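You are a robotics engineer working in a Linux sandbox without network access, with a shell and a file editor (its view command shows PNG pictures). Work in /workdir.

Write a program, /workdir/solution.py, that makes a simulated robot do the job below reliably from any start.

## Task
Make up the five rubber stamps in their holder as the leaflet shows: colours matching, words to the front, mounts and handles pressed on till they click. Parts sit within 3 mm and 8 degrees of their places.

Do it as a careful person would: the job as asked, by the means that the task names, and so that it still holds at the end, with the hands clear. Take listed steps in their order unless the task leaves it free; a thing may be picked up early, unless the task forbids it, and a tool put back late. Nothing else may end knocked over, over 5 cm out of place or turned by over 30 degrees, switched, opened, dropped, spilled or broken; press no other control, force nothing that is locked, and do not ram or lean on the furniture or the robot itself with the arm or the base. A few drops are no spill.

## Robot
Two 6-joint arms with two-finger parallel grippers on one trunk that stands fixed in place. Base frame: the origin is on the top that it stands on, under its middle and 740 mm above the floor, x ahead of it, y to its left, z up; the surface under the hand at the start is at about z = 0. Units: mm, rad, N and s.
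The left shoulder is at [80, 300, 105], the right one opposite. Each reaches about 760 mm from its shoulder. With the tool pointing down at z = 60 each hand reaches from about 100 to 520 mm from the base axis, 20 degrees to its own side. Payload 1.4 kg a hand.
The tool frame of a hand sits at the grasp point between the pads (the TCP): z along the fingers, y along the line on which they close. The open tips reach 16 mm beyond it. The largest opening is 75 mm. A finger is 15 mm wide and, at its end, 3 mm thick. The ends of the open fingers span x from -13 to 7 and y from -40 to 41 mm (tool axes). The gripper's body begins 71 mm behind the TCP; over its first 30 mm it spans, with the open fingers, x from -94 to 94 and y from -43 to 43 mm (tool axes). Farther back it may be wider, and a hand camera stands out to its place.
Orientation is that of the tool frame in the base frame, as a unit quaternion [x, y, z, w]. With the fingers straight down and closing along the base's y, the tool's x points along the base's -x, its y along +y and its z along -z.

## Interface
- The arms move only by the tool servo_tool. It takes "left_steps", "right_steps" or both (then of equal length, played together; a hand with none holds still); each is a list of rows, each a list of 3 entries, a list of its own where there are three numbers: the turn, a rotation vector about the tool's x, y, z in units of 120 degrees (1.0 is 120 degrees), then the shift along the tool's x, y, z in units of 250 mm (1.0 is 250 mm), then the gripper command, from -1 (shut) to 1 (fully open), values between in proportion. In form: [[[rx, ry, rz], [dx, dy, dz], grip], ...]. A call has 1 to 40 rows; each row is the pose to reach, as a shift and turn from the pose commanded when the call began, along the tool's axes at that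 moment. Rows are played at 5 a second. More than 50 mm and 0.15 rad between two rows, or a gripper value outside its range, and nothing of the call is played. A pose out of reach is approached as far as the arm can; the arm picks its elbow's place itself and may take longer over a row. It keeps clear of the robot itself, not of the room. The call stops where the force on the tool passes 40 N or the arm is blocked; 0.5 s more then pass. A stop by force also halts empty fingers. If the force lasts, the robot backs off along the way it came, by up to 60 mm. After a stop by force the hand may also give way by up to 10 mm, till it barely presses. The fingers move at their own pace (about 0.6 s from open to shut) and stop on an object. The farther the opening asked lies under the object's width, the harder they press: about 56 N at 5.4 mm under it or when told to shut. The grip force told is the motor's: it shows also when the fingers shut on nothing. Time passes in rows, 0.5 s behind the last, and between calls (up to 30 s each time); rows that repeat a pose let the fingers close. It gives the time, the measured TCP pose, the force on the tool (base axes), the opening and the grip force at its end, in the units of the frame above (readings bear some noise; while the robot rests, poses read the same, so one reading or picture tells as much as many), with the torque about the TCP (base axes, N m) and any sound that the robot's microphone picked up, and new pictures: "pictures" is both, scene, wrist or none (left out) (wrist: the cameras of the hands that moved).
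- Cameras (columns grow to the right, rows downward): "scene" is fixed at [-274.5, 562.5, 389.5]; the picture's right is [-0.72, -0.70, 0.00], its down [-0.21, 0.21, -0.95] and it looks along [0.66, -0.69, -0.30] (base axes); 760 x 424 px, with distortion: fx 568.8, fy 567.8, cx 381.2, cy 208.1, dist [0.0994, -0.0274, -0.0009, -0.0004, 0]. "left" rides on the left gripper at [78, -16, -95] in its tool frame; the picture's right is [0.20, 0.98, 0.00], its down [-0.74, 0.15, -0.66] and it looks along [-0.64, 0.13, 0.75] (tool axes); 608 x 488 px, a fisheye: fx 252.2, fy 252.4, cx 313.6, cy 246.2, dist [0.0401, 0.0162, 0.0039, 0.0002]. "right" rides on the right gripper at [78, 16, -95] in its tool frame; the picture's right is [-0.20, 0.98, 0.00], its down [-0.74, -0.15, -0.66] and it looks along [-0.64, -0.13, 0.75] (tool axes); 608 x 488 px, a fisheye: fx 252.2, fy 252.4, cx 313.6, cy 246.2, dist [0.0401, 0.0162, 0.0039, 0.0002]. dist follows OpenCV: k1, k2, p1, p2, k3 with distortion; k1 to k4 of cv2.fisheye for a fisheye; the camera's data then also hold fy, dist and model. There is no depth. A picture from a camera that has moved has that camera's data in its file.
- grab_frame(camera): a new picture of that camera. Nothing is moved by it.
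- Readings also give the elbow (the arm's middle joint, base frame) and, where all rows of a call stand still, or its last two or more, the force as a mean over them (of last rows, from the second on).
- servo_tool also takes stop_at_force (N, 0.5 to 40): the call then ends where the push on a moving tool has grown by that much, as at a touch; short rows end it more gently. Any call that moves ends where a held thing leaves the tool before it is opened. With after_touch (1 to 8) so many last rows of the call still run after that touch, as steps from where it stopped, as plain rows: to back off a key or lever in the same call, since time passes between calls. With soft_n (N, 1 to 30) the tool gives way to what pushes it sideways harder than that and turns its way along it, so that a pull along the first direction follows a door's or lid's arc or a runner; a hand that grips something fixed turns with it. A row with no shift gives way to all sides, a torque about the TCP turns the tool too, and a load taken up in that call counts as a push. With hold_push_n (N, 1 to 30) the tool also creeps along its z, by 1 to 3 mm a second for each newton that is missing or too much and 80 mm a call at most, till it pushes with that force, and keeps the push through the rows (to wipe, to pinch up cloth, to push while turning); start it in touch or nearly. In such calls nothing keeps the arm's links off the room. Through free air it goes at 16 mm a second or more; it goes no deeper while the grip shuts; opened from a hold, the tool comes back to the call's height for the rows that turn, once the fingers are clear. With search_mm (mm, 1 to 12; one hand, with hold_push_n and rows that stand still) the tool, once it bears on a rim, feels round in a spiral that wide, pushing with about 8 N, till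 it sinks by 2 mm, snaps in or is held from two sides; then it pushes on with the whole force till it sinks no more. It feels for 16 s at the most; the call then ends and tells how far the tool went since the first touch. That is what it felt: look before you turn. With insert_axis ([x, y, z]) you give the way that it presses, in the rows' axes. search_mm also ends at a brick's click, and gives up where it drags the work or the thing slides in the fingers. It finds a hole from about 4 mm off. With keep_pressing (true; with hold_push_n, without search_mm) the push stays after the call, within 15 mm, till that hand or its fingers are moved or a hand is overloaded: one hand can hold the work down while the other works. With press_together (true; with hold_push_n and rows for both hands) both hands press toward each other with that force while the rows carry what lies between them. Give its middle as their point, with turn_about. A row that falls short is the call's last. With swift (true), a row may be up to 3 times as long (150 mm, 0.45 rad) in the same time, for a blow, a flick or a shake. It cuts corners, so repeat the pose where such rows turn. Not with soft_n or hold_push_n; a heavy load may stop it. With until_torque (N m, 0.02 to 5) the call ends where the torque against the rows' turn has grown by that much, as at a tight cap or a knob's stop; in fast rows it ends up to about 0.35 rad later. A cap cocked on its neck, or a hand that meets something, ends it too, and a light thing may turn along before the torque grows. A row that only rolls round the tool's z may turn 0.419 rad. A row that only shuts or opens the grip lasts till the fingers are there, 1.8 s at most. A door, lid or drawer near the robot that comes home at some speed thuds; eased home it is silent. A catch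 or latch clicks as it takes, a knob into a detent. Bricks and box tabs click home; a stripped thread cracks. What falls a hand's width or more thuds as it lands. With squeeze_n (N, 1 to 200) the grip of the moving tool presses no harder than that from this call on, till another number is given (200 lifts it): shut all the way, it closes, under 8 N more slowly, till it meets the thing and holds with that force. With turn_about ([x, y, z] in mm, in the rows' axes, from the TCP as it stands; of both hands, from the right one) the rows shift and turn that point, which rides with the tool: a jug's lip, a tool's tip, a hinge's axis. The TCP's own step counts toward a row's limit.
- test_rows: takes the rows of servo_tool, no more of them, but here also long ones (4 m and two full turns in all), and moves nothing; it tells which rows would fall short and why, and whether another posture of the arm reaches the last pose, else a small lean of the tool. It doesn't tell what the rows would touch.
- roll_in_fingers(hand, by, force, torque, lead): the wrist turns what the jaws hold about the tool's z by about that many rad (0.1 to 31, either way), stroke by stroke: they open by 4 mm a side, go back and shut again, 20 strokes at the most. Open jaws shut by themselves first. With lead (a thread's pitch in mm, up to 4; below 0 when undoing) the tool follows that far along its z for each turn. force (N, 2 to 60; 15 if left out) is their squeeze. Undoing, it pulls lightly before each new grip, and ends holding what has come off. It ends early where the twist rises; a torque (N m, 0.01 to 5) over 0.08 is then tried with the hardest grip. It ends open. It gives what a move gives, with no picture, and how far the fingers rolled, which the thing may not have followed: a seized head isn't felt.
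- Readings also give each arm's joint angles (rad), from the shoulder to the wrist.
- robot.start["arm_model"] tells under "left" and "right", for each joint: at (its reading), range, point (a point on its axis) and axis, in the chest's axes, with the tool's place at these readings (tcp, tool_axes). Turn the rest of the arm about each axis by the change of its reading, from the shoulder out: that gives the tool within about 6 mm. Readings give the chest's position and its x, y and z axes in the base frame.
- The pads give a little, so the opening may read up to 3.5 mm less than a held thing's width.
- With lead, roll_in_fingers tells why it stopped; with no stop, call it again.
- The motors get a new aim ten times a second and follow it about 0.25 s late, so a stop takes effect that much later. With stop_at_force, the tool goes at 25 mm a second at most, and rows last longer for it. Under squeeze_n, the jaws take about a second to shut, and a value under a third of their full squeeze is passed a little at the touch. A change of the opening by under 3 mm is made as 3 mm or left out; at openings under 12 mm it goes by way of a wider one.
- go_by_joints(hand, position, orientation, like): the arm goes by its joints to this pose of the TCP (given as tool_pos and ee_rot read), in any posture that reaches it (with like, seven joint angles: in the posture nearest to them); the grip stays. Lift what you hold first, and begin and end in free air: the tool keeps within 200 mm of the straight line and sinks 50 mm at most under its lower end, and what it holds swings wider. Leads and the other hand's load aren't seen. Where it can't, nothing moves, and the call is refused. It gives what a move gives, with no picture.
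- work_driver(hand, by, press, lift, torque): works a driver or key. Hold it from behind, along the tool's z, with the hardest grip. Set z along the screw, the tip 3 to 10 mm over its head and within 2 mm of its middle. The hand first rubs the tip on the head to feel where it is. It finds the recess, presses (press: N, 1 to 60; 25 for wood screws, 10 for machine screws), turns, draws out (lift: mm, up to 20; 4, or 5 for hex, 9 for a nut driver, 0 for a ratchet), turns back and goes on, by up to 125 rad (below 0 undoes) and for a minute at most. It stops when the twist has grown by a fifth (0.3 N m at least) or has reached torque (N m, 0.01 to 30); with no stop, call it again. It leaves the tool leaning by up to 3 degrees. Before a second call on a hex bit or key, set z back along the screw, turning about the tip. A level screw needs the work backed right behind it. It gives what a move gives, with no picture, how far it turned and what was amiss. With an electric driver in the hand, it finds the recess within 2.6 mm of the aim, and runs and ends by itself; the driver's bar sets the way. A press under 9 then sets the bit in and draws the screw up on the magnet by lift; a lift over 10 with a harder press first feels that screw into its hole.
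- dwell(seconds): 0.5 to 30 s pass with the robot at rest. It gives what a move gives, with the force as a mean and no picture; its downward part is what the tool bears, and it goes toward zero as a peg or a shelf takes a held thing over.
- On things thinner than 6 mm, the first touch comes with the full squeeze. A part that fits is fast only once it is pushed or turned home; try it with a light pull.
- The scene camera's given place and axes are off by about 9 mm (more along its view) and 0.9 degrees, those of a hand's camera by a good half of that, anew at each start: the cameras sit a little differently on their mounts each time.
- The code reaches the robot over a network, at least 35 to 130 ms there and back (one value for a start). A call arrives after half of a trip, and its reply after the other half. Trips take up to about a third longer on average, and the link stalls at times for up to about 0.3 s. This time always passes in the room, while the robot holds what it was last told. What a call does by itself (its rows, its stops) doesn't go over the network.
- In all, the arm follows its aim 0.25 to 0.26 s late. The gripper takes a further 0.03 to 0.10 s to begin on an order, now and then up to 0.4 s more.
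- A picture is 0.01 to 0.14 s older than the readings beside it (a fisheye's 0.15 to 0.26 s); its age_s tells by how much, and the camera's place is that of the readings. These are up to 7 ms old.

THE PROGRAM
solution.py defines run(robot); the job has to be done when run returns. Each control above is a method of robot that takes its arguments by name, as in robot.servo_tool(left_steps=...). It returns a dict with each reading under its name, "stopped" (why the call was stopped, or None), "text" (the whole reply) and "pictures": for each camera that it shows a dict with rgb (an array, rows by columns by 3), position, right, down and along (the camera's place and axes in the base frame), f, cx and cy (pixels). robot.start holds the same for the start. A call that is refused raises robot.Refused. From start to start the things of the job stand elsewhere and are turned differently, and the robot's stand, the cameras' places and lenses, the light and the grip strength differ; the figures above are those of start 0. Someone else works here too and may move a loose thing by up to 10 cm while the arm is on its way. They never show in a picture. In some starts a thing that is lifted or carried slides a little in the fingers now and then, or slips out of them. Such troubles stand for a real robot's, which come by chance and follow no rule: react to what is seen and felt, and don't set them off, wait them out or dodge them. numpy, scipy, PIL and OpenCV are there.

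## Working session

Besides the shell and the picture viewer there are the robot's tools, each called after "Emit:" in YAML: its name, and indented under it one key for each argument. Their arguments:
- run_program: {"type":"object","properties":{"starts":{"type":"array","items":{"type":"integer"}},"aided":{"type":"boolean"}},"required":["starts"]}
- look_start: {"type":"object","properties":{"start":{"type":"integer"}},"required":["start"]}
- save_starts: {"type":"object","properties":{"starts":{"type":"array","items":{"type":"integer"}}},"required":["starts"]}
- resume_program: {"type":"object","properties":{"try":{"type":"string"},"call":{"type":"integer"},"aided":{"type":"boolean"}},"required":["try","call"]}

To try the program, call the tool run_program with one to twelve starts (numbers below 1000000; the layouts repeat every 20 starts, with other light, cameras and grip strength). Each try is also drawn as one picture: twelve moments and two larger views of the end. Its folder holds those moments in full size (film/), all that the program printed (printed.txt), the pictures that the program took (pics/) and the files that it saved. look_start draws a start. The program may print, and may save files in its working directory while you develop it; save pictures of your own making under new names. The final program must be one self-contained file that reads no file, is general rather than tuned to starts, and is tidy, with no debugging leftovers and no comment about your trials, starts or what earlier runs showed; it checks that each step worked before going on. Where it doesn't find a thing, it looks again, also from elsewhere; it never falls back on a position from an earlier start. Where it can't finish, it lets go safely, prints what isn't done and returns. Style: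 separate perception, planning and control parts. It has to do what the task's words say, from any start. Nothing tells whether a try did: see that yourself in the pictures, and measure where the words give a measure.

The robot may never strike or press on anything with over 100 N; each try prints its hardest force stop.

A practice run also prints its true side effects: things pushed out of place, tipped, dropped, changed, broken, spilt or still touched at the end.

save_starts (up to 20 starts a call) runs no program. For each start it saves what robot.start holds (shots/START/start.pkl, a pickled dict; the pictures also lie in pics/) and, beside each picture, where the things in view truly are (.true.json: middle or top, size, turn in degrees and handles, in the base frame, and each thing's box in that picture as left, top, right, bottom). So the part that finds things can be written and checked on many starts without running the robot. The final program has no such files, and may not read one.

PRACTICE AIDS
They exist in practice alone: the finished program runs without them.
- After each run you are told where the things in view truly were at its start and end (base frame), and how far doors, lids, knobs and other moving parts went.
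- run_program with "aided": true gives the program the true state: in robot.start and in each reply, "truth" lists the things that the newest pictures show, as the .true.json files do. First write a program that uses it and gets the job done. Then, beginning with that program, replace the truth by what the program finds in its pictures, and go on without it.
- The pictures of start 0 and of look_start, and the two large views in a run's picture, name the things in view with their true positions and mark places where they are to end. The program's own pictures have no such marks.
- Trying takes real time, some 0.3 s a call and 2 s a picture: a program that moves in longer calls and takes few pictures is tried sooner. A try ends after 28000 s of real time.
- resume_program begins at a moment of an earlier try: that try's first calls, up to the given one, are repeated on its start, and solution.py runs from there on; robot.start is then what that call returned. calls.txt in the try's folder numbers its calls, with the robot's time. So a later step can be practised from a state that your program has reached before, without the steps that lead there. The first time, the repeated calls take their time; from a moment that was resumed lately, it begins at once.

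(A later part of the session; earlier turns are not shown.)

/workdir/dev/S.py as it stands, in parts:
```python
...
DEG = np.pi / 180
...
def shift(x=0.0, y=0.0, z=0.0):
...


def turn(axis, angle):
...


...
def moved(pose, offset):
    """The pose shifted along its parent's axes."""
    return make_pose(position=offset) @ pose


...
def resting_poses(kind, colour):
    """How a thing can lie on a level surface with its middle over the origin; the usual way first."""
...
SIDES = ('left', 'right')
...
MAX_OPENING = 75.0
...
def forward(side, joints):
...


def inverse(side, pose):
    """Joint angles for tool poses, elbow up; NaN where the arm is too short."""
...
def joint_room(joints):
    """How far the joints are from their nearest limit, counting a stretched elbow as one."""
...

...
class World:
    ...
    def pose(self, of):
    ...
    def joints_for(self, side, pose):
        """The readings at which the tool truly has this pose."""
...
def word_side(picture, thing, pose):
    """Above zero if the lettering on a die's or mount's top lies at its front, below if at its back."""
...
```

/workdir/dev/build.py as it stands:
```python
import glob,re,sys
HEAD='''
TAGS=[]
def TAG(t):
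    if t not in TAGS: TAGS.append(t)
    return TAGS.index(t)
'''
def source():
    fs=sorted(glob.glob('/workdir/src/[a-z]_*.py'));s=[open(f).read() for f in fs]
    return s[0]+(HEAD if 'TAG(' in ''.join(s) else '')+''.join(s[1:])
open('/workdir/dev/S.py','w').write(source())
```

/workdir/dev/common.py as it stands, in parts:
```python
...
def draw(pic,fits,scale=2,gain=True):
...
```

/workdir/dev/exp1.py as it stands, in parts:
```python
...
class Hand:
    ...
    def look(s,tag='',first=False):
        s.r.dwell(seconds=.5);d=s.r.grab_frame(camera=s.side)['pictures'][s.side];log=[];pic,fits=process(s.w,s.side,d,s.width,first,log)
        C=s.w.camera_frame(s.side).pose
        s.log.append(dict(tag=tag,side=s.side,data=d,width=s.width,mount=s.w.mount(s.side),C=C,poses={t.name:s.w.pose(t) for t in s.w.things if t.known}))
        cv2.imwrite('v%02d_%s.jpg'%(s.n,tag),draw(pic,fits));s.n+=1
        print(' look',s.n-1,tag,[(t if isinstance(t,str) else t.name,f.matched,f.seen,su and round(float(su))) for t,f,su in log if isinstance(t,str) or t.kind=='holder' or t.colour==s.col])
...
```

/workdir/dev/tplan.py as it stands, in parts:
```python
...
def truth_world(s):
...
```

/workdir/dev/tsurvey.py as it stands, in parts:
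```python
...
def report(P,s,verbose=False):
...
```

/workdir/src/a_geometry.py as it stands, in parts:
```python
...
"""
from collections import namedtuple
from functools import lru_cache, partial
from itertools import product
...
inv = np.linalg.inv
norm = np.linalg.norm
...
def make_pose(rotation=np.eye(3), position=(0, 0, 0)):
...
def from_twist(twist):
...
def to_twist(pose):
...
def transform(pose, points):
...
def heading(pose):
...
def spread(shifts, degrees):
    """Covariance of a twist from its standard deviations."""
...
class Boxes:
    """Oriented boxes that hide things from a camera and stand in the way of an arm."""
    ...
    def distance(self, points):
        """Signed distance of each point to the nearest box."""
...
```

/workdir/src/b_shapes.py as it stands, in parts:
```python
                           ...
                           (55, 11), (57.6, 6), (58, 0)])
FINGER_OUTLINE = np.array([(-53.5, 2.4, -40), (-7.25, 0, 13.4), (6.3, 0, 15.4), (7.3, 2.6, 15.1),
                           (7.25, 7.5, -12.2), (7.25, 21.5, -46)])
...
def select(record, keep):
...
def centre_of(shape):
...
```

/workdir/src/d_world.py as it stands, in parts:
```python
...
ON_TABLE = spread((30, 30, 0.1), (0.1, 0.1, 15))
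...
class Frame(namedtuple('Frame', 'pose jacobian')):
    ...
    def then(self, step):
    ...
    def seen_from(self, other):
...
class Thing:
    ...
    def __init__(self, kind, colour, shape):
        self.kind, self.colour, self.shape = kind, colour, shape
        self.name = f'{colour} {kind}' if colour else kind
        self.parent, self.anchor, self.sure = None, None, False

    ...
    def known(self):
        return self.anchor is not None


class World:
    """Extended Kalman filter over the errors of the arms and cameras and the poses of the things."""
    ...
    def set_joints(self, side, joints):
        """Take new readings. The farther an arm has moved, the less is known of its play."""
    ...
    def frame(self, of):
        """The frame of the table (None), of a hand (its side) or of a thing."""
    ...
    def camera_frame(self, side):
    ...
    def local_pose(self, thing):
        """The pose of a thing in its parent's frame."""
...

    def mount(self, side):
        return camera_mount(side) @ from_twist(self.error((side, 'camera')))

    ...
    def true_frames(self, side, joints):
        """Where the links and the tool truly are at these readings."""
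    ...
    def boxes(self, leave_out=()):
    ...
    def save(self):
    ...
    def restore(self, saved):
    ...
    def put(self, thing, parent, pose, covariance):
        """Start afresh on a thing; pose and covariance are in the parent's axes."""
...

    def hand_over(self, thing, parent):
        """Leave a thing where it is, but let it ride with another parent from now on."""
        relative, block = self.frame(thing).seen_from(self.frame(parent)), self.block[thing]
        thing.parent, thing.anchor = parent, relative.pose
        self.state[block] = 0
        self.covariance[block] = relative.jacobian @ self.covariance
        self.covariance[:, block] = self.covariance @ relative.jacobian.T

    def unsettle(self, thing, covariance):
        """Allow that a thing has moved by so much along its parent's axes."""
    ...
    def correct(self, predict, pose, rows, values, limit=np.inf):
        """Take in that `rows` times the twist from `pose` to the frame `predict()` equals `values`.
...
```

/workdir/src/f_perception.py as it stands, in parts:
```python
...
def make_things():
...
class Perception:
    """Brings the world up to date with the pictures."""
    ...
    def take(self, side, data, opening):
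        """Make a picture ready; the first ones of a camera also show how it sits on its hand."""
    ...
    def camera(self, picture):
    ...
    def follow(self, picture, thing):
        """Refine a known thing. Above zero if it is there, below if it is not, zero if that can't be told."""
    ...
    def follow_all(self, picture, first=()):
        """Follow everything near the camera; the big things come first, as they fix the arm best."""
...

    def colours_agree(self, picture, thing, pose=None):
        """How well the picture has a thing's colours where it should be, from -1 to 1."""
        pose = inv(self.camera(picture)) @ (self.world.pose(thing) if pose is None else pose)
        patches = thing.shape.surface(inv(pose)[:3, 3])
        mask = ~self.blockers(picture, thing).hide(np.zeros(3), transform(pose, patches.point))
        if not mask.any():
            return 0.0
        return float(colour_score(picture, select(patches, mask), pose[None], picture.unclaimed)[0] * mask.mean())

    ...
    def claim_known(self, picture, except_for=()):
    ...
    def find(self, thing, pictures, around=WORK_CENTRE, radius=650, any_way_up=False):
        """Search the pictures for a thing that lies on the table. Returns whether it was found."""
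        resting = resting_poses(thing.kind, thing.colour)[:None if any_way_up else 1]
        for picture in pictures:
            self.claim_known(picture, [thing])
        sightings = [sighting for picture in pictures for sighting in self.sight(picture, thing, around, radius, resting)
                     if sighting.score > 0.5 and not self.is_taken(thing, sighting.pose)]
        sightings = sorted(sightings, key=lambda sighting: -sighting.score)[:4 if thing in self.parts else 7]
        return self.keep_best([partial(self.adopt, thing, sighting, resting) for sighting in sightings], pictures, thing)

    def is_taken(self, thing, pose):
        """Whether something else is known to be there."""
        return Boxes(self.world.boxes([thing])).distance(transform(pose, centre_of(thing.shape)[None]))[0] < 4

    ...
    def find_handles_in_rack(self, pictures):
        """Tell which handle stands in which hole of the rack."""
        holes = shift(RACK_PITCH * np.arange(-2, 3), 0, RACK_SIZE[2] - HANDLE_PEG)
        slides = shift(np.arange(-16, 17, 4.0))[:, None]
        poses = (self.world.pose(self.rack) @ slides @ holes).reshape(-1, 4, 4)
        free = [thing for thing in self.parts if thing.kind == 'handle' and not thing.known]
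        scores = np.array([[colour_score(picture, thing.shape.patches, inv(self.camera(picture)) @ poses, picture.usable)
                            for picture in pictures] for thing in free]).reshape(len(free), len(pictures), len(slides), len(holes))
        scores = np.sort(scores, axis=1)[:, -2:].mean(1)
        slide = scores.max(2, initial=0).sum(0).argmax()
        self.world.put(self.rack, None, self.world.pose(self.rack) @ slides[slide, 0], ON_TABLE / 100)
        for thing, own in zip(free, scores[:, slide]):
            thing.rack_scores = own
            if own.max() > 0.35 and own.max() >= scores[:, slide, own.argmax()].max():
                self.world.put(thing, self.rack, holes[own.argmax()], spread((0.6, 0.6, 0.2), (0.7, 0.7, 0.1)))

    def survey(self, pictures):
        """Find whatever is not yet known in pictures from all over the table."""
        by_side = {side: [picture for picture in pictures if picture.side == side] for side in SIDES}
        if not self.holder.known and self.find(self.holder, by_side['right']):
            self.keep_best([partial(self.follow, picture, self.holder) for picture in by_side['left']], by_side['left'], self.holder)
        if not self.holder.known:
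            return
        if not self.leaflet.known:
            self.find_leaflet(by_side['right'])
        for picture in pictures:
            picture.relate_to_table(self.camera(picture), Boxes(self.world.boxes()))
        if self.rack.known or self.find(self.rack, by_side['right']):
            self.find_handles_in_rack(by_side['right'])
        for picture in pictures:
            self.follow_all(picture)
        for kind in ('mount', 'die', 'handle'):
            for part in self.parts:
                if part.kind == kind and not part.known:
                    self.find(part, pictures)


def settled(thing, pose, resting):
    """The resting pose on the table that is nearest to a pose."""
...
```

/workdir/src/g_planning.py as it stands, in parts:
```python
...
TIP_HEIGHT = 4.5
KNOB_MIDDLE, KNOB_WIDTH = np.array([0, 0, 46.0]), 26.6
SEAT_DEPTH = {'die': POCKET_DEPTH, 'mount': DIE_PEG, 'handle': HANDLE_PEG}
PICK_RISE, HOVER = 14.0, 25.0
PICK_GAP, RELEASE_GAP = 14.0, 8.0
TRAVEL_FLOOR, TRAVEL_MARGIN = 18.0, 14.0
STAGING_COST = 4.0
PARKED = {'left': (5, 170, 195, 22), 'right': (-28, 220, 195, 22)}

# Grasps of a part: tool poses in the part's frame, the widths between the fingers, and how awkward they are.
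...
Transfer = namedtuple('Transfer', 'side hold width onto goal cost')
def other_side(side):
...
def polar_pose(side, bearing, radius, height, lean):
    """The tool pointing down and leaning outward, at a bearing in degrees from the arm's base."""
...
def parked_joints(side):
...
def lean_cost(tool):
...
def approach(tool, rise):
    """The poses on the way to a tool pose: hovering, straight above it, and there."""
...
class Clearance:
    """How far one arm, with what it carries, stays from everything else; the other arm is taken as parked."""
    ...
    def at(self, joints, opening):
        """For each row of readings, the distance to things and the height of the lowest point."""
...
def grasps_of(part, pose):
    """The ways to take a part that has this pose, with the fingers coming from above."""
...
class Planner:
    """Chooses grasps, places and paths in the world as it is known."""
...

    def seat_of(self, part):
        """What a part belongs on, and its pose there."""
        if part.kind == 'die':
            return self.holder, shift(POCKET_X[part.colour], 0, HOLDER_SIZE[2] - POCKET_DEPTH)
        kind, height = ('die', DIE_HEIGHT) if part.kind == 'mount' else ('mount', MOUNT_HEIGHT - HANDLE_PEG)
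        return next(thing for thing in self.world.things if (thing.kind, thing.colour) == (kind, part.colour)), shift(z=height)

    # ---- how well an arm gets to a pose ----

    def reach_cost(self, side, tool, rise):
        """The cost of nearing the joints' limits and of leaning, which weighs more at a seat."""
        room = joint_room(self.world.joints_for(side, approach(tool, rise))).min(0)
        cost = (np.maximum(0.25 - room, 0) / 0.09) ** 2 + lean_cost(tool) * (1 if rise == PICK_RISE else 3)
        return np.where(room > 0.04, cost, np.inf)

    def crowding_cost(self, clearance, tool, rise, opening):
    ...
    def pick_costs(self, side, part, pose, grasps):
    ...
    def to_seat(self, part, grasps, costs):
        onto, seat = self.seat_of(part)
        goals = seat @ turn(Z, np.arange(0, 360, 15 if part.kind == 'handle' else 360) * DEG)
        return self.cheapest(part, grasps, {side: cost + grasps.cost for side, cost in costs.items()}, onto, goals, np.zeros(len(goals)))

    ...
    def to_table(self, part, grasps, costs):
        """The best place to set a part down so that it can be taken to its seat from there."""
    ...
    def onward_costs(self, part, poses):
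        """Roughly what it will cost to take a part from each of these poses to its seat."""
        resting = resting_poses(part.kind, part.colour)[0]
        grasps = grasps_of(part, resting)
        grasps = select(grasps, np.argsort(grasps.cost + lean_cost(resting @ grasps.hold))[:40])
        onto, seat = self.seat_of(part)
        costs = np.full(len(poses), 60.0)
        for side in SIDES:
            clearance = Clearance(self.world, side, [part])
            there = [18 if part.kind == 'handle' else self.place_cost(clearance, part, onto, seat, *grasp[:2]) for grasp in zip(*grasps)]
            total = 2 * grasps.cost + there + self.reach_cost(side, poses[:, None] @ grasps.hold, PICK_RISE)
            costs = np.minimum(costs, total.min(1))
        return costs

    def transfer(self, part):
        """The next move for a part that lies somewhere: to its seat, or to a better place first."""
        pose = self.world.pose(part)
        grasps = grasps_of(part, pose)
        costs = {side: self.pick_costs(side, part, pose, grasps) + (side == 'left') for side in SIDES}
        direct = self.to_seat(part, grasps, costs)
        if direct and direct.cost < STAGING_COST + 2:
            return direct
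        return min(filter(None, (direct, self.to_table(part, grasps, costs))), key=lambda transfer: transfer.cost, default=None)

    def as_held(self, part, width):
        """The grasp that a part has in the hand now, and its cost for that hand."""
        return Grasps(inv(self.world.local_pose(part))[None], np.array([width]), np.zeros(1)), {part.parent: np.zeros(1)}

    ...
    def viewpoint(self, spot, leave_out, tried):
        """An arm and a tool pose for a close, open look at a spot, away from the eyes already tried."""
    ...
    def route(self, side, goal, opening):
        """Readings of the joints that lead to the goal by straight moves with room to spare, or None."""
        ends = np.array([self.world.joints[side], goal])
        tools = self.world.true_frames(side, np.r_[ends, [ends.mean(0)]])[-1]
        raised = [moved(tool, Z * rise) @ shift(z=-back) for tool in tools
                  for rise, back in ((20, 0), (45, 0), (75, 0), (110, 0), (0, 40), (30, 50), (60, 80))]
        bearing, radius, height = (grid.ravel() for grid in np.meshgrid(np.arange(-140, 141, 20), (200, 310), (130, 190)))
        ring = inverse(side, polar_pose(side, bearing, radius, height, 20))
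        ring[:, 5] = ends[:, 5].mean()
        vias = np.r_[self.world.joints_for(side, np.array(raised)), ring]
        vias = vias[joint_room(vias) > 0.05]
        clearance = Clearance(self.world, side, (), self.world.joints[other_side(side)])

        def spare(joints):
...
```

```bash
cd /workdir; export OMP_NUM_THREADS=1; python - <<'E'
p='src/g_planning.py';s=open(p).read()
def rep(a,b,n=1):
    global s
    assert s.count(a)>=1,a
    s=s.replace(a,b)
a=s.index("        resting = resting_poses(part.kind, part.colour)[0]\n");b=s.index("    def transfer(self")
s=s[:a]+'''        grasps = grasps_of(part, resting_poses(part.kind, part.colour)[0])
        onto, goals = self.seat_goals(part)
        costs = np.full(len(poses), 60.0)
        for side in SIDES:
            tools = (self.world.pose(onto) @ goals)[:, None] @ grasps.hold
            there = 2 * grasps.cost + self.reach_cost(side, tools, self.rise(part, onto)).min(0) + ARM_COST[side]
            best = np.argsort(there)[:16]
            costs = np.minimum(costs, (there[best] + self.reach_cost(side, poses[:, None] @ grasps.hold[best], PICK_RISE)).min(1))
        return costs

'''+s[b:]
rep('''        onto, seat = self.seat_of(part)
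        goals = seat @ turn(Z, np.arange(0, 360, 15 if part.kind == 'handle' else 360) * DEG)
''','''        onto, goals = self.seat_goals(part)
''')
rep('''    # ---- how well an arm''','''    def seat_goals(self, part):
        """The same, with every way that the part may be turned there."""
        onto, seat = self.seat_of(part)
        return onto, seat @ turn(Z, np.arange(0, 360, 15 if part.kind == 'handle' else 360) * DEG)

    # ---- how well an arm''')
rep("(side == 'left') for side in SIDES}","ARM_COST[side] for side in SIDES}")
rep("STAGING_COST = 4.0\n","STAGING_COST = 4.0\nARM_COST = {'left': 1.5, 'right': 0.0}\n")
open(p,'w').write(s)
E
python dev/build.py; cd dev; python tplan.py 7 17 19; cat > t20.py <<'E'
from tplan import *
w,T=truth_world(1);pl=Planner(w);t=T['green die'];tf=pl.transfer(t);h=tf.side;P=approach(w.pose(t)@tf.hold,PICK_RISE)[0];print(P)
cl=Clearance(w,h)
for rise,back in ((0,0),(20, 0), (45, 0), (75, 0), (110, 0), (0, 40), (30, 50), (60, 80)):
    q=w.joints_for(h,moved(P,Z*rise)@shift(z=-back));print(rise,back,joint_room(q),cl.at(q[None],75) if joint_room(q)>-1 else '')
E
python t20.py
```

```text
7 9s 47 dr:R2 dg:L7R0 dy:R5(22/22) dw:L7R0 hr:R1 hg:R20R15(44/37)
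17 10s 54 db:R2 dg:L9(22/22)R0 dy:L7R0 dw:R1 mr:R8(22/22)R0 hr:R21R15(44/37)
19 11s 47 db:R2 dy:R2 dw:R5(22/22) mb:R9(30/30) mr:R7(20/20) hg:R22R18(37/44)
[[ -0.53   0.85   0.   360.  ]
 [  0.85   0.53   0.    64.  ]
 [  0.     0.    -1.    58.9 ]
 [  0.     0.     0.     1.  ]]
0 0 0.18338677466553777 (array([9.91]), array([44.4]))
20 0 0.09842943149893091 (array([13.11]), array([64.4]))
45 0 -0.023849812045234398 (array([28.58]), array([89.4]))
75 0 -0.243480153038381 (array([57.82]), array([119.4]))
110 0 -1.0 
0 40 0.0026560734182972112 (array([24.24]), array([84.4]))
30 50 -1.0 
60 80 -1.0 
```

```bash
cd /workdir; export OMP_NUM_THREADS=1; python - <<'E'
p='src/g_planning.py';s=open(p).read()
a=s.index("        tools = self.world.true_frames(side, np.r_[ends");b=s.index("        bearing, radius, height = (grid")
s=s[:a]+'''        raised = []
        for joints in (*ends, ends.mean(0)):
            tool, outward = self.world.true_frames(side, joints)[-1], turn(Z, joints[0])[:3, 0]
            for rise, inward, lean in product((15, 35, 60, 95), (0, 45), (0, 15)):
                turned = turn(np.cross(outward, Z), lean * DEG) @ tool
                raised.append(make_pose(turned[:3, :3], tool[:3, 3] + Z * rise - outward * inward))
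'''+s[b:]
open(p,'w').write(s)
E
cat > src/h_control.py <<'E'
# ======================================================================================
# Control: one arm
# ======================================================================================

ROW_TURN, ROW_SHIFT = 120 * DEG, 250.0
TOUCH_FORCE = 8.0


class Setback(Exception):
    """A step did not work out; it may be tried again in another way."""


def read_pose(reply, side):
    return make_pose(Rotation.from_quat(reply[f'{side}_ee_rot']).as_matrix(), reply[f'{side}_tool_pos'])


class Arm:
    """Moves one arm to true poses, as far as the world knows the arm's errors."""

    def __init__(self, robot, side, world):
        self.robot, self.side, self.world = robot, side, world
        self.opening, self.least_width, self.clicks = MAX_OPENING, None, 0
        self.read(robot.start)

    def read(self, reply):
        self.reading = read_pose(reply, self.side)
        self.joints = inverse(self.side, self.reading)
        self.width = reply[f'{self.side}_gripper_width']
        self.force = np.array(reply[f'{self.side}_ft_force'])
        self.clicks += bool(re.search(r'heard:.*(snap|click)', reply['text']))
        self.world.set_joints(self.side, self.joints)
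        if self.least_width is not None and self.width < self.least_width:
            raise Setback('it slipped out of the fingers')

    def pose(self):
        return self.world.pose(self.side)

    def play(self, poses, **options):
        """Run through poses, given as they are to read. Returns whether the call was stopped."""
        grip = 2 * self.opening / MAX_OPENING - 1
        rows = [[(twist[3:] / ROW_TURN).tolist(), (twist[:3] / ROW_SHIFT).tolist(), float(grip)]
                for twist in to_twist(inv(self.reading) @ np.array(poses))]
        try:
            reply = self.robot.servo_tool(**{f'{self.side}_steps': rows}, **options)
        except self.robot.Refused as refusal:
            raise Setback(f'a move was refused: {refusal}') from None
        self.read(reply)
        return bool(reply['stopped'])

    def swing(self, joints):
        """Go to these readings with all joints turning evenly."""
        while True:
            steps = np.linspace(self.joints, joints, 60)
            poses = forward(self.side, steps)
            change = to_twist(inv(poses[:-1]) @ poses[1:])
            count = int(59 * max(norm(change[:, :3], axis=1).max() / 36, norm(change[:, 3:], axis=1).max() / 0.12)) + 2
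            if self.play(forward(self.side, np.linspace(self.joints, joints, count + 1)[1:26])):
                raise Setback('the arm met something on its way')
            if count <= 25:
                return

    def glide(self, pose, step=15.0, touch=None):
        """Go straight to a true pose; with `touch`, stop at that force. Returns whether it was stopped."""
        joints = self.world.joints_for(self.side, pose)
        if joint_room(joints) < 0.005:
            raise Setback('a pose is out of reach')
        way = to_twist(inv(self.reading) @ forward(self.side, joints))
        count = min(int(max(norm(way[:3]) / step, norm(way[3:]) / 0.1)) + 1, 38)
        shares = np.r_[np.linspace(0, 1, count + 1)[1:], 1]
        return self.play(self.reading @ from_twist(way * shares[:, None]), **({'stop_at_force': touch} if touch else {}))

    def settle(self, pose, tolerance, tries=4):
        """Repeat a move until the friction of the joints leaves no more than a small error."""
        for _ in range(tries):
            error = pose[:3, 3] - self.pose()[:3, 3]
            if norm(error * (1, 1, 0.5)) < tolerance and norm(to_twist(inv(pose) @ self.pose())[3:]) < DEG:
                return
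            if self.glide(pose, touch=2 * TOUCH_FORCE):
                return

    def set_opening(self, opening):
        self.opening = min(opening, MAX_OPENING)
        self.play([self.reading] * 2)

    def press(self, force):
        """Push straight down with a force."""
        self.play([self.reading] * 8, hold_push_n=force, insert_axis=(-self.pose()[2, :3]).tolist())

    def snapshot(self):
        """A picture from the wrist, once the arm has come to rest."""
        self.read(self.robot.dwell(seconds=0.5))
        return self.robot.grab_frame(camera=self.side)['pictures'][self.side]


E
cat > src/i_job.py <<'E'
# ======================================================================================
# Control: the job
# ======================================================================================

KINDS = ('die', 'mount', 'handle')
# Views over the table: bearing, radius, height and lean of the tool.
SURVEY = {
    'left': [(5, 170, 195, 22), (-30, 170, 195, 22), (-65, 170, 195, 22), (-100, 170, 195, 22), (-135, 170, 195, 22),
             (-60, 190, 260, 38), (10, 190, 260, 38)],
    'right': [(-60, 220, 195, 22), (-28, 220, 195, 22), (4, 220, 195, 22), (36, 220, 195, 22), (68, 220, 195, 22),
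              (0, 240, 260, 38)],
}
GRIP_PLAY = spread((1.0, 1.5, 1.0), (1.5, 1.5, 2.0))
CREEP = spread(0.15, 0.3)
SLIDE = spread((3.5, 0.7, 3.5), (1.5, 7, 1.5))
NUDGE = spread((0.4, 0.4, 0), (0, 0, 0.15))
SHOVE = spread((8, 8, 0), (0, 0, 3))


class Job:
    def __init__(self, robot):
        self.world = World(make_things(), {side: inverse(side, read_pose(robot.start, side)) for side in SIDES})
        self.perception, self.planner = Perception(self.world), Planner(self.world)
        self.arms = {side: Arm(robot, side, self.world) for side in SIDES}
        self.holder, self.rack, self.parts = self.perception.holder, self.perception.rack, self.perception.parts
        self.done = set()
        for side, arm in self.arms.items():
            self.perception.take(side, robot.start['pictures'][side], arm.width)

    # ---- getting about ----

    def refresh(self):
        """Return from older pictures to the arms as they stand now."""
        for side, arm in self.arms.items():
            self.world.set_joints(side, arm.joints)

    def swing(self, arm, joints):
        self.refresh()
        route = self.planner.route(arm.side, joints, arm.width) if joint_room(joints) > 0.01 else None
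        if route is None:
            raise Setback('there is no clear path')
        for joints in route:
            arm.swing(joints)

    def park(self, arm):
        if np.abs(arm.joints - parked_joints(arm.side)).max() > 0.1:
            self.swing(arm, parked_joints(arm.side))

    def travel(self, arm, pose):
        self.park(self.arms[other_side(arm.side)])
        self.swing(arm, self.world.joints_for(arm.side, pose))

    def draw_in(self):
        """Before anything is known of the table, bring both hands in towards their bases."""
        for side, arm in self.arms.items():
            height = max(arm.reading[2, 3], 140)
            arm.swing(inverse(side, polar_pose(side, arm.joints[0] / DEG, PARKED[side][1] + 20, height, 20)))

    # ---- looking ----

    def look(self, arm):
        return self.perception.take(arm.side, arm.snapshot(), arm.width)

    def survey(self, offset=0):
        """Look over the whole table with both wrists for whatever is not known."""
        pictures = []
        for side, arm in self.arms.items():
            self.park(self.arms[other_side(side)])
            for bearing, *rest in SURVEY[side]:
                with suppress(Setback):
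                    self.swing(arm, inverse(side, polar_pose(side, bearing + offset, *rest)))
                    pictures.append(self.look(arm))
        self.perception.survey(pictures)
        self.refresh()

    def view(self, spot, leave_out, tried):
        """Take a close picture of a spot from a side not yet tried."""
        choice = self.planner.viewpoint(spot, leave_out, tried)
        if choice is None:
            raise Setback('there is no place to look from')
        arm = self.arms[choice[0]]
        self.travel(arm, choice[1])
        tried.append(self.world.camera_frame(arm.side).pose[:3, 3])
        return self.look(arm)

    def locate(self, thing):
        """Make sure of where a loose thing lies, looking from more and more places."""
        tried = []
        for attempt in range(6):
            if attempt == 3:
                self.world.forget(thing)
            if not thing.known:
                self.survey(-12 * attempt % 30 - 15)
                continue
            picture = self.view(self.world.middle(thing), self.world.with_riders(thing), tried)
            if self.perception.confirm(thing, picture):
                return
        raise Setback('it is not to be found')

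    # ---- taking and setting down ----

    def pick(self, part):
        """Take a part; returns the transfer that it is held for."""
        for _ in range(4):
            if not part.sure:
                self.locate(part)
            transfer, planned_for = self.planner.transfer(part), self.world.pose(part)
            if transfer is None:
                raise Setback('no hand can take it')
            arm = self.arms[transfer.side]
            self.travel(arm, approach(planned_for @ transfer.hold, PICK_RISE)[0])
            self.world.unsettle(part, NUDGE * (part.parent is None))
            if self.perception.confirm(part, self.look(arm)):
                change = to_twist(inv(planned_for) @ self.world.pose(part))
                if norm(change[:3]) < 8 and norm(change[3:]) < 8 * DEG:
                    self.grip(arm, part, transfer.hold, transfer.width)
                    self.lift(arm, PICK_RISE)
                    return transfer
        raise Setback('it is not where it was seen')

    def grip(self, arm, part, hold, width):
        """From hovering over a part, go down round it and shut the fingers."""
        arm.opening = min(width + PICK_GAP, MAX_OPENING)
        above = moved(self.world.pose(part) @ hold, Z * PICK_RISE)
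        arm.glide(above)
        self.perception.follow_all(self.look(arm), [part])
        tool = self.world.pose(part) @ hold
        arm.settle(moved(tool, Z * (PICK_RISE - 2)), 1.0, 2)
        arm.glide(moved(tool, Z), 5, 2 * TOUCH_FORCE)
        if arm.pose()[2, 3] - tool[2, 3] < 5:
            arm.settle(tool, 0.5, 3)
        if arm.pose()[2, 3] - tool[2, 3] > 2.5:
            part.sure = False
            raise Setback('the fingers did not get round it')
        arm.set_opening(0)
        if not -4 < arm.width - width < 2:
            part.sure = False
            raise Setback('the fingers did not close on it as they should')
        self.world.hand_over(part, arm.side)
        self.world.unsettle(part, GRIP_PLAY)
        self.perception.centre_in_hand(part, hold)
        arm.least_width = arm.width - 6

    def lift(self, arm, rise):
        hover, above, _ = approach(arm.pose(), rise)
        arm.glide(above, 4)
        arm.glide(hover)

    def let_go(self, arm, part, onto, pose, rise):
        """Open the fingers on a part that rests in a pose, and draw them clear."""
        arm.least_width = None
        self.world.put(part, onto, pose, spread((4, 4, 0.1), (0.1, 0.1, 3)) if onto is None else spread(0.7, 1.5))
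        arm.set_opening(arm.width + 1 + RELEASE_GAP)
        self.lift(arm, rise)
        arm.set_opening(MAX_OPENING)

    def check_hold(self, arm, part, onto=None):
        """See how a part sits in the fingers now, and where the thing under it is."""
        picture = self.look(arm)
        self.world.unsettle(part, CREEP)
        self.world.unsettle(self.holder, NUDGE)
        seen = self.perception.follow_all(picture, [self.holder, part])
        if seen[part] < 0 and not self.perception.follow_loosely(picture, part, SLIDE):
            raise Setback('it sits askew in the fingers')
        if onto is not None and seen[self.holder] <= 0 and not self.perception.follow_loosely(picture, self.holder, SHOVE):
            self.holder.sure = False
            raise Setback('the holder is not where it was')

    def set_down(self, arm, part, goal):
        """Put the part in the hand on the table."""
        def tool():
            return goal @ inv(self.world.local_pose(part))

        self.travel(arm, approach(tool(), PICK_RISE)[0])
        with suppress(Setback):
            self.check_hold(arm, part)
        arm.read_again()
        arm.glide(moved(tool(), Z * 6))
        if not arm.glide(moved(tool(), -Z), 1.5, TOUCH_FORCE):
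            arm.glide(moved(tool(), -Z), 1.5, TOUCH_FORCE)
        self.let_go(arm, part, None, settled(part, self.world.pose(part), resting_poses(part.kind, part.colour)), PICK_RISE)

    # ---- seating ----

    def seat(self, arm, part, onto, goal):
        """Lower the part in the hand into its pocket, onto its peg or into its hole."""
        depth = SEAT_DEPTH[part.kind]

        def tool(height):
            return self.world.pose(onto) @ goal @ shift(z=height) @ inv(self.world.local_pose(part))

        def offset():
            return (inv(self.world.pose(onto) @ goal) @ self.world.pose(part))[:3, 3]

        self.travel(arm, approach(tool(0), depth + 10)[0])
        self.check_hold(arm, part, onto)
        arm.glide(tool(depth + 10))
        for _ in range(8):
            arm.glide(tool(depth + 6))
            for _ in range(3):
                arm.settle(tool(depth + 3), 0.3)
                self.check_hold(arm, part, onto)
                if norm(offset()[:2]) < 0.5:
                    break
            for height in (depth - 2, 0.5):
                if arm.glide(tool(height), 1.5, TOUCH_FORCE):
                    break
            if offset()[2] < depth - 2.7:
                return
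            arm.glide(tool(depth + 9), 4)
        raise Setback('it does not go in')

    def press_home(self, arm):
        """Press on what the hand holds until it clicks. Returns whether it did."""
        for force in (15, 24, 30, 30):
            if not arm.clicks:
                arm.press(force)
        return arm.clicks > 0

    def check_seated(self, arm, part):
        """Look whether a part sits in its place, from elsewhere if need be."""
        onto, seat = self.planner.seat_of(part)
        picture, tried = self.look(arm), []
        while not self.perception.is_seated(picture, part, seat):
            if len(tried) == 2:
                return False
            picture = self.view(self.world.middle(part), [part], tried)
        return True

    def press_again(self, part):
        """Take a seated part anew from above and press it."""
        onto, seat = self.planner.seat_of(part)
        grasp = self.planner.in_place(part)
        if grasp is None:
            raise Setback('no hand can press it')
        arm = self.arms[grasp.side]
        self.travel(arm, approach(self.world.pose(part) @ grasp.hold, PICK_RISE)[0])
        self.perception.follow_all(self.look(arm))
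        arm.clicks = 0
        self.grip(arm, part, grasp.hold, grasp.width)
        self.finish_part(arm, part, onto, self.world.local_pose_in(part, onto))

    def finish_part(self, arm, part, onto, goal):
        """Press a seated part home, let go of it and check it."""
        clicked = part.kind == 'die' or self.press_home(arm)
        self.let_go(arm, part, onto, goal, SEAT_DEPTH[part.kind] + 10)
        if not self.check_seated(arm, part):
            self.lose(part)
            raise Setback('it is not in its place')
        if clicked:
            self.done.add(part)

    def advance(self, part):
        """Take the next step with a part."""
        if not self.holder.sure:
            self.locate(self.holder)
        if part.parent is self.planner.seat_of(part)[0]:
            return self.press_again(part)
        transfer = self.pick(part)
        arm = self.arms[transfer.side]
        if transfer.onto is None:
            return self.set_down(arm, part, transfer.goal)
        arm.clicks = 0
        self.seat(arm, part, transfer.onto, transfer.goal)
        self.finish_part(arm, part, transfer.onto, transfer.goal)

    # ---- when something goes wrong ----

    def lose(self, part):
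        """A part has fallen near where it was last; it may lie any way up."""
        spot = self.world.middle(part) * (1, 1, 0)
        self.world.put(part, None, shift(*spot) @ resting_poses(part.kind, part.colour)[0], ON_TABLE)
        part.sure, part.tumbled = False, True

    def recover(self, part):
        """Leave both hands empty, open and clear of things."""
        for arm in self.arms.values():
            if part.parent == arm.side and arm.width > arm.least_width:
                with suppress(Setback):
                    self.rise_clear(arm)
                    place = self.planner.to_table(part, *self.planner.as_held(part, arm.width))
                    if place:
                        self.set_down(arm, part, place.goal)
            if part.parent == arm.side:
                self.lose(part)
            arm.least_width = None
            if arm.opening < MAX_OPENING:
                arm.set_opening(max(arm.opening, arm.width + RELEASE_GAP))
                self.rise_clear(arm)
                arm.set_opening(MAX_OPENING)

    def rise_clear(self, arm):
        with suppress(Setback):
            self.lift(arm, PICK_RISE)

    def install(self, part):
        setbacks = 0
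        for _ in range(10):
            if part in self.done or setbacks == 4:
                return
            try:
                self.advance(part)
            except Setback as setback:
                print(f'{part.name}: {setback}')
                setbacks += 1
                self.recover(part)

    def run(self):
        self.draw_in()
        self.survey()
        for kind in KINDS:
            for _ in range(2):
                for part in self.parts:
                    below = self.planner.seat_of(part)[0]
                    if part.kind == kind and (below is self.holder or below in self.done):
                        self.install(part)
        for arm in self.arms.values():
            with suppress(Setback):
                self.park(arm)
        missing = [part.name for part in self.parts if part not in self.done]
        print('Not done: ' + ', '.join(missing) if missing else 'All five stamps are made up.')


def run(robot):
    Job(robot).run()
E
python - <<'E'
def edit(p,*pairs):
    s=open(p).read()
    for a,b in pairs:
        assert s.count(a)==1,(p,a,s.count(a))
        s=s.replace(a,b)
    open(p,'w').write(s)
edit('/workdir/src/a_geometry.py',("from collections import namedtuple\n","import re\nfrom collections import namedtuple\nfrom contextlib import suppress\n"))
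edit('/workdir/src/h_control.py',('''    def snapshot(self):
        """A picture from the wrist, once the arm has come to rest."""
        self.read(self.robot.dwell(seconds=0.5))
''','''    def read_again(self):
        self.read(self.robot.dwell(seconds=0.5))

    def snapshot(self):
        """A picture from the wrist, once the arm has come to rest."""
        self.read_again()
'''))
edit('/workdir/src/d_world.py',("self.parent, self.anchor, self.sure = None, None, False","self.parent, self.anchor = None, None\n        self.sure = self.tumbled = False"),
('''    def mount(self, side):''','''    def local_pose_in(self, thing, other):
        return inv(self.pose(other)) @ self.pose(thing)

    def middle(self, thing):
        return transform(self.pose(thing), centre_of(thing.shape))

    def with_riders(self, thing):
        """A thing and all that stands on it."""
        return [thing] + [rider for other in self.things if other.known and other.parent is thing for rider in self.with_riders(other)]

    def mount(self, side):'''),
('''    def hand_over(self''','''    def forget(self, thing):
        """Drop what is known of a thing's place; what stands on it keeps its place on it."""
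        thing.parent, thing.anchor, thing.sure = None, None, False

    def hand_over(self'''),
('''        return self.anchor is not None
''','''        return self.anchor is not None and (not isinstance(self.parent, Thing) or self.parent.known)
'''))
edit('/workdir/src/f_perception.py',('''    def colours_agree(self''','''    def follow_loosely(self, picture, thing, freedom):
        """Follow a thing that may have moved by so much along its parent's axes."""
        before = self.world.save()
        self.world.unsettle(thing, freedom)
        if self.follow(picture, thing) > 0:
            return True
        self.world.restore(before)
        return False

    def centre_in_hand(self, part, hold):
        """The fingers bring what they shut on to their middle and square to their pads."""
        middle = KNOB_MIDDLE if part.kind == 'handle' else part.shape.boxes[0][0][:3, 3]
        now = self.world.local_pose(part) @ shift(*middle)
        across = inv(hold)[1, :3] if part.kind == 'handle' else np.eye(3)[np.abs(now[1, :3]).argmax()]
        across = now[:3, :3] @ across * np.sign(now[1, :3] @ across)
        square = make_pose(from_twist(np.r_[0, 0, 0, np.cross(across, Y)])[:3, :3] @ now[:3, :3], now[:3, 3] * (1, 0, 1))
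        rows = np.diag([0, 1 / 0.7, 0, 1 / DEG, 0, 1 / DEG]) @ np.kron(np.eye(2), square[:3, :3])
        self.world.correct(lambda: self.world.frame(part).then(shift(*middle)).seen_from(self.world.frame(part.parent)),
                           square, rows, np.zeros(6))

    def is_right_way_round(self, picture, thing):
        return thing.kind != 'die' or word_side(picture, thing, inv(self.camera(picture)) @ self.world.pose(thing)) > -0.2

    def is_seated(self, picture, part, seat):
        """Whether a part is seen in its seat, level and with its word to the front."""
        seen = self.follow_all(picture, [self.holder, part])
        offset = inv(seat) @ self.world.local_pose(part)
        if seen[part] <= 0 or norm(offset[:3, 3]) > 2.5 or offset[2, 2] < np.cos(4 * DEG) or not self.is_right_way_round(picture, part):
            return False
        level = seat @ turn(Z, heading(offset))
        rows = np.diag([1 / 0.6, 1 / 0.6, 1 / 0.3, 2 / DEG, 2 / DEG, 0])
        return self.world.correct(lambda: self.world.frame(part).seen_from(self.world.frame(part.parent)), level, rows, np.zeros(6))

    def confirm(self, thing, picture):
        """Make sure of a loose thing in a close picture, searching round its last place if need be."""
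        seen = self.follow_all(picture, [self.holder] if thing is self.holder else [self.holder, thing])
        if not (thing.sure and seen[thing] > 0 and self.is_right_way_round(picture, thing)):
            if thing.parent is self.rack and seen[thing] <= 0:
                self.find(self.rack, [picture], self.world.middle(self.rack), 140)
                seen[thing] = self.follow(picture, thing)
            thing.sure = ((thing.parent is self.rack and seen[thing] > 0)
                          or self.find(thing, [picture], self.world.middle(thing), 160, thing.tumbled))
        return thing.sure

    def colours_agree(self'''),
("""spread((0.6, 0.6, 0.2), (0.7, 0.7, 0.1)))
""","""spread((0.6, 0.6, 0.2), (0.7, 0.7, 0.1)))
                thing.sure = True
"""),
("""        if not self.holder.known:
            return
""","""            self.holder.sure = True
        if not self.holder.known:
            return
"""),
("self.claim_known(picture, [thing])","self.claim_known(picture, self.world.with_riders(thing))"),
("return Boxes(self.world.boxes([thing])).distance(","return Boxes(self.world.boxes(self.world.with_riders(thing))).distance("),
("self.find(part, pictures)\n","self.find(part, pictures, any_way_up=part.tumbled)\n"),
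)
edit('/workdir/src/g_planning.py',('''    def as_held(self''','''    def in_place(self, part):
        """The best grasp to press on a part where it is, or None."""
        pose = self.world.pose(part)
        grasps = grasps_of(part, pose)
        costs = {side: self.pick_costs(side, part, pose, grasps) + 2 * (grasps.cost + lean_cost(pose @ grasps.hold)) for side in SIDES}
        side = min(SIDES, key=lambda side: costs[side].min() + ARM_COST[side])
        best = costs[side].argmin()
        return Transfer(side, *select(grasps, best)[:2], None, None, costs[side][best]) if np.isfinite(costs[side][best]) else None

    def as_held(self'''),
("KNOB_MIDDLE, KNOB_WIDTH = np.array([0, 0, 46.0]), 26.6\n",""))
edit('/workdir/src/b_shapes.py',("FINGER_OUTLINE = ","KNOB_MIDDLE, KNOB_WIDTH = np.array([0, 0, 46.0]), 26.6\nFINGER_OUTLINE = "))
E
cat > dev/ed.py <<'E'
def edit(p,*pairs):
    p=p if p.startswith('/') else '/workdir/src/'+p;s=open(p).read()
    for a,b in pairs:
        assert s.count(a)==1,(p,a,s.count(a))
        s=s.replace(a,b)
    open(p,'w').write(s)
def between(p,a,b,new):
    p=p if p.startswith('/') else '/workdir/src/'+p;s=open(p).read()
    assert s.count(a)==1,(a,s.count(a));i=s.index(a);j=s.index(b,i)
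    open(p,'w').write(s[:i]+new+s[j:])
E
cat > dev/devrun.py <<'E'
"""Runs S.Job with logging: log.txt (steps), looks.pkl (pictures + world before each), vNNN.jpg."""
from common import *
import traceback,inspect
from tsurvey import report
def run(robot):
    start=int(os.getcwd().split('start')[-1].split('_')[0]);f=open('log.txt','w');lk=open('looks.pkl','wb');T0=time.time();n=[0,0];last=[None]
    def log(*a): print(*a,file=f,flush=True)
    S.LOG=log
    class Spy:
        start=robot.start;Refused=robot.Refused
        def __getattr__(s,k):
            def call(**a):
                r=getattr(robot,k)(**a);n[1]+=1;Spy.last=r
                extra=[l for l in r['text'].split('\n') if l and not l.startswith(('left','right','chest','time','head pan','picture'))] if k!='grab_frame' else []
                if extra or r.get('stopped'): log('   call',n[1],k,r.get('stopped'),[e[:110] for e in extra if e not in str(r.get('stopped'))])
                return r
            return call
    def flush():
        if last[0] is None: return
        i,p,tag=last[0];last[0]=None;fs={t:x for t,x in p.fits.items() if x}
        cv2.imwrite('v%03d.jpg'%i,draw(p,fs.values()),[1,80])
        if tag!='survey': log('  look',i,p.side[0],tag,' '.join('%s:%d/%d'%(''.join(w[0] for w in t.name.split()).upper() if not t.colour else t.kind[0]+t.colour[0],x.matched,x.seen) for t,x in fs.items()))
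    class J(Job):
        def look(s,arm):
            flush();d=arm.snapshot();w=s.world;sv=w.save();nm=lambda p:p.name if isinstance(p,Thing) else p
            fr=inspect.stack()[1:4];tag=fr[0].function if fr[0].function not in('view','check_hold') else fr[0].function+'<'+fr[1].function
            pickle.dump(dict(i=n[0],call=n[1],tag=tag,side=arm.side,data={k:(cv2.imencode('.png',v)[1] if k=='rgb' else v) for k,v in d.items()},width=arm.width,state=sv[0],cov=sv[1].astype('f4'),joints=sv[2],ff=dict(s.perception.finger_fits),part=getattr(s,'cur',None),
                things=[dict(parent=nm(t.parent),anchor=t.anchor,sure=t.sure,tumbled=t.tumbled) for t in w.things]),lk);lk.flush()
            p=s.perception.take(arm.side,d,arm.width);last[0]=(n[0],p,tag);n[0]+=1;return p
        def survey(s,*a):
            super().survey(*a);flush();log('survey',report(s.perception,start),[(h,(s.world.error((h,'joints'))/DEG).round(1).tolist()) for h in SIDES],s.perception.finger_fits)
        def advance(s,part):
            flush();s.cur=part.name;log('==',part.name,'call',n[1],'t %.0f real %.0f'%(Spy.last.get('time',0),time.time()-T0));s.ctx=None
            try: return super().advance(part)
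            except Setback as e: flush();log('  !! SETBACK',part.name,e);raise
        def grip(s,arm,part,hold,width):
            flush();P=s.world.pose(part)@hold;log('  grip',arm.side,P[:3,3].round(),'lean %.0f'%np.degrees(np.arccos(-P[2,2])),'w',width,'hold',hold[:3,3].round(1),'room %.2f'%joint_room(s.world.joints_for(arm.side,P)))
            super().grip(arm,part,hold,width);flush();s.h=hold;log('  gripped',arm.width,'inhand',s.inh(part))
        def inh(s,part): return (to_twist(s.h@s.world.local_pose(part))/[1,1,1,DEG,DEG,DEG]).round(1)
        def rel(s):
            arm,part,onto,goal=s.ctx;return (to_twist(inv(s.world.pose(onto)@goal)@s.world.pose(part))/[1,1,1,DEG,DEG,DEG]).round(1)
        def check_hold(s,arm,part,onto=None):
            b=s.rel() if s.ctx else ''
            try: super().check_hold(arm,part,onto)
            finally: flush();log('    before',b,'after',s.rel() if s.ctx else '','inhand',s.inh(part),'w',arm.width,'play',(s.world.error((arm.side,'play'))/DEG).round(2),'q',(arm.joints/DEG).round(2))
        def seat(s,arm,part,onto,goal):
            s.ctx=(arm,part,onto,goal);super().seat(arm,part,onto,goal);log('  seated',s.rel())
        def let_go(s,arm,part,onto,pose,rise):
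            log('  let_go',onto and onto.name,s.world.pose(part)[:3,3].round(1),'clicks',arm.clicks);s.ctx=None;super().let_go(arm,part,onto,pose,rise)
        def check_seated(s,arm,part):
            r=super().check_seated(arm,part);flush();log('  check',r,(to_twist(inv(s.planner.seat_of(part)[1])@s.world.local_pose(part))/[1,1,1,DEG,DEG,DEG]).round(1));return r
    job=J(Spy());job.ctx=None
    for arm in job.arms.values():
        def wrap_(arm=arm,play=arm.play):
            def p(poses,**o):
                q0=arm.joints.copy();r=play(poses,**o)
                if job.ctx and job.ctx[1].parent==arm.side and len(poses)<12 and job.rel()[2]<16: log('     ',n[1],'n%d'%len(poses),{k:v for k,v in o.items() if k!='insert_axis'} or '',job.rel(),'F',arm.force,'STOP' if r else '')
                return r
            arm.play=p
        wrap_()
    try: job.run()
    except BaseException: log(traceback.format_exc());raise
    finally: flush();log('END real %.0f calls %d looks %d'%(time.time()-T0,n[1],n[0]));print('real %.0f calls %d looks %d'%(time.time()-T0,n[1],n[0]))
E
cat > solution.py <<'E'
import sys; sys.path.insert(0,'/workdir/dev')
from devrun import run
E
python dev/build.py; cd dev; python -c "import devrun"; python tplan.py 1; df -h /workdir | tail -1
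```

```text
1 9s 43 dg:R1 dw:L7R0 mb:R4(20/20) mr:R12(37/37)R0 mw:R2 hr:R1 hg:R1
/dev/vda        252G  2.3G   79G   3% /
```

Emit:
run_program:
  starts: [8]

```text
start 8: the program ran to its end; ended at 2906 s after 2160 calls; force stops 1, the hardest at 40 N; side effects: none; picture: runs/012_start8/film.png
truly, at the start (base frame, mm): stamp holder middle [313.0, -199.0, 10.0], turned -90.0 degrees; blue stamp die middle [198.0, -47.0, 8.0], turned 48.0 degrees; red stamp die middle [476.0, 103.0, 8.0], turned -69.0 degrees; green stamp die middle [189.0, -210.0, 8.0], turned 125.0 degrees; yellow stamp die middle [273.0, 101.0, 8.0], turned 129.0 degrees; white stamp die middle [426.0, 213.0, 8.0], turned 116.0 degrees; received stamp mount middle [529.0, -459.0, 9.0], turned -125.0 degrees; blue stamp handle middle [409.0, -340.0, 35.0], turned -95.0 degrees; urgent stamp mount middle [401.0, -573.0, 9.0], turned -82.0 degrees; red stamp handle middle [426.0, -155.0, 35.0], turned -95.0 degrees; copy stamp mount middle [244.0, -513.0, 9.0], turned -69.0 degrees; green stamp handle middle [403.0, -402.0, 35.0], turned -95.0 degrees; paid stamp mount middle [441.0, -475.0, 9.0], turned -56.0 degrees; yellow stamp handle middle [421.0, -217.0, 35.0], turned -95.0 degrees; void stamp mount middle [307.0, -551.0, 9.0], turned -84.0 degrees; white stamp handle middle [415.0, -278.0, 35.0], turned -95.0 degrees
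truly, at the end (base frame, mm): stamp holder middle [313.0, -199.0, 10.0], turned -90.0 degrees; blue stamp die middle [318.0, -72.0, 27.0], turned -90.0 degrees; red stamp die middle [312.0, -147.0, 24.0], turned -90.0 degrees; green stamp die middle [313.0, -215.0, 24.0], turned -90.0 degrees; yellow stamp die middle [312.0, -278.0, 27.0], turned -96.0 degrees; white stamp die middle [319.0, -336.0, 27.0], turned -86.0 degrees; received stamp mount middle [529.0, -459.0, 9.0], turned -125.0 degrees; blue stamp handle middle [409.0, -340.0, 35.0], turned -95.0 degrees; urgent stamp mount middle [312.0, -147.0, 35.0], turned -90.0 degrees; red stamp handle middle [176.0, -177.0, 11.0], turned -122.0 degrees; copy stamp mount middle [313.0, -215.0, 35.0], turned -89.0 degrees; green stamp handle middle [313.0, -215.0, 63.0], turned -105.0 degrees; paid stamp mount middle [441.0, -475.0, 9.0], turned -56.0 degrees; yellow stamp handle middle [420.0, -217.0, 35.0], turned -95.0 degrees; void stamp mount middle [307.0, -551.0, 9.0], turned -84.0 degrees; white stamp handle middle [415.0, -278.0, 35.0], turned -95.0 degrees
blue die: it does not go in
blue die: it is not to be found
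blue die: it is not to be found
blue die: it is not to be found
red die: the holder is not where it was
green die: it does not go in
yellow die: it does not go in
yellow die: it is not to be found
yellow die: it is not to be found
yellow die: it is not to be found
white die: the holder is not where it was
white die: no hand can take it
white die: no hand can take it
white die: no hand can take it
blue die: it is not to be found
blue die: it is not to be found
blue die: it is not to be found
blue die: it is not to be found
yellow die: no hand can take it
yellow die: no hand can take it
yellow die: no hand can take it
yellow die: no hand can take it
white die: no hand can take it
white die: no hand can take it
white die: no hand can take it
white die: no hand can take it
red mount: the holder is not where it was
red handle: it is not to be found
red handle: it is not to be found
red handle: the holder is not where it was
red handle: the fingers did not get round it
red handle: it is not where it was seen
red handle: it is not where it was seen
red handle: it sits askew in the fingers
red handle: it sits askew in the fingers
Not done: blue die, yellow die, white die, blue mount, yellow mount, white mount, blue handle, red handle, yellow handle, white handle
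real 1531 calls 2160 looks 484
```

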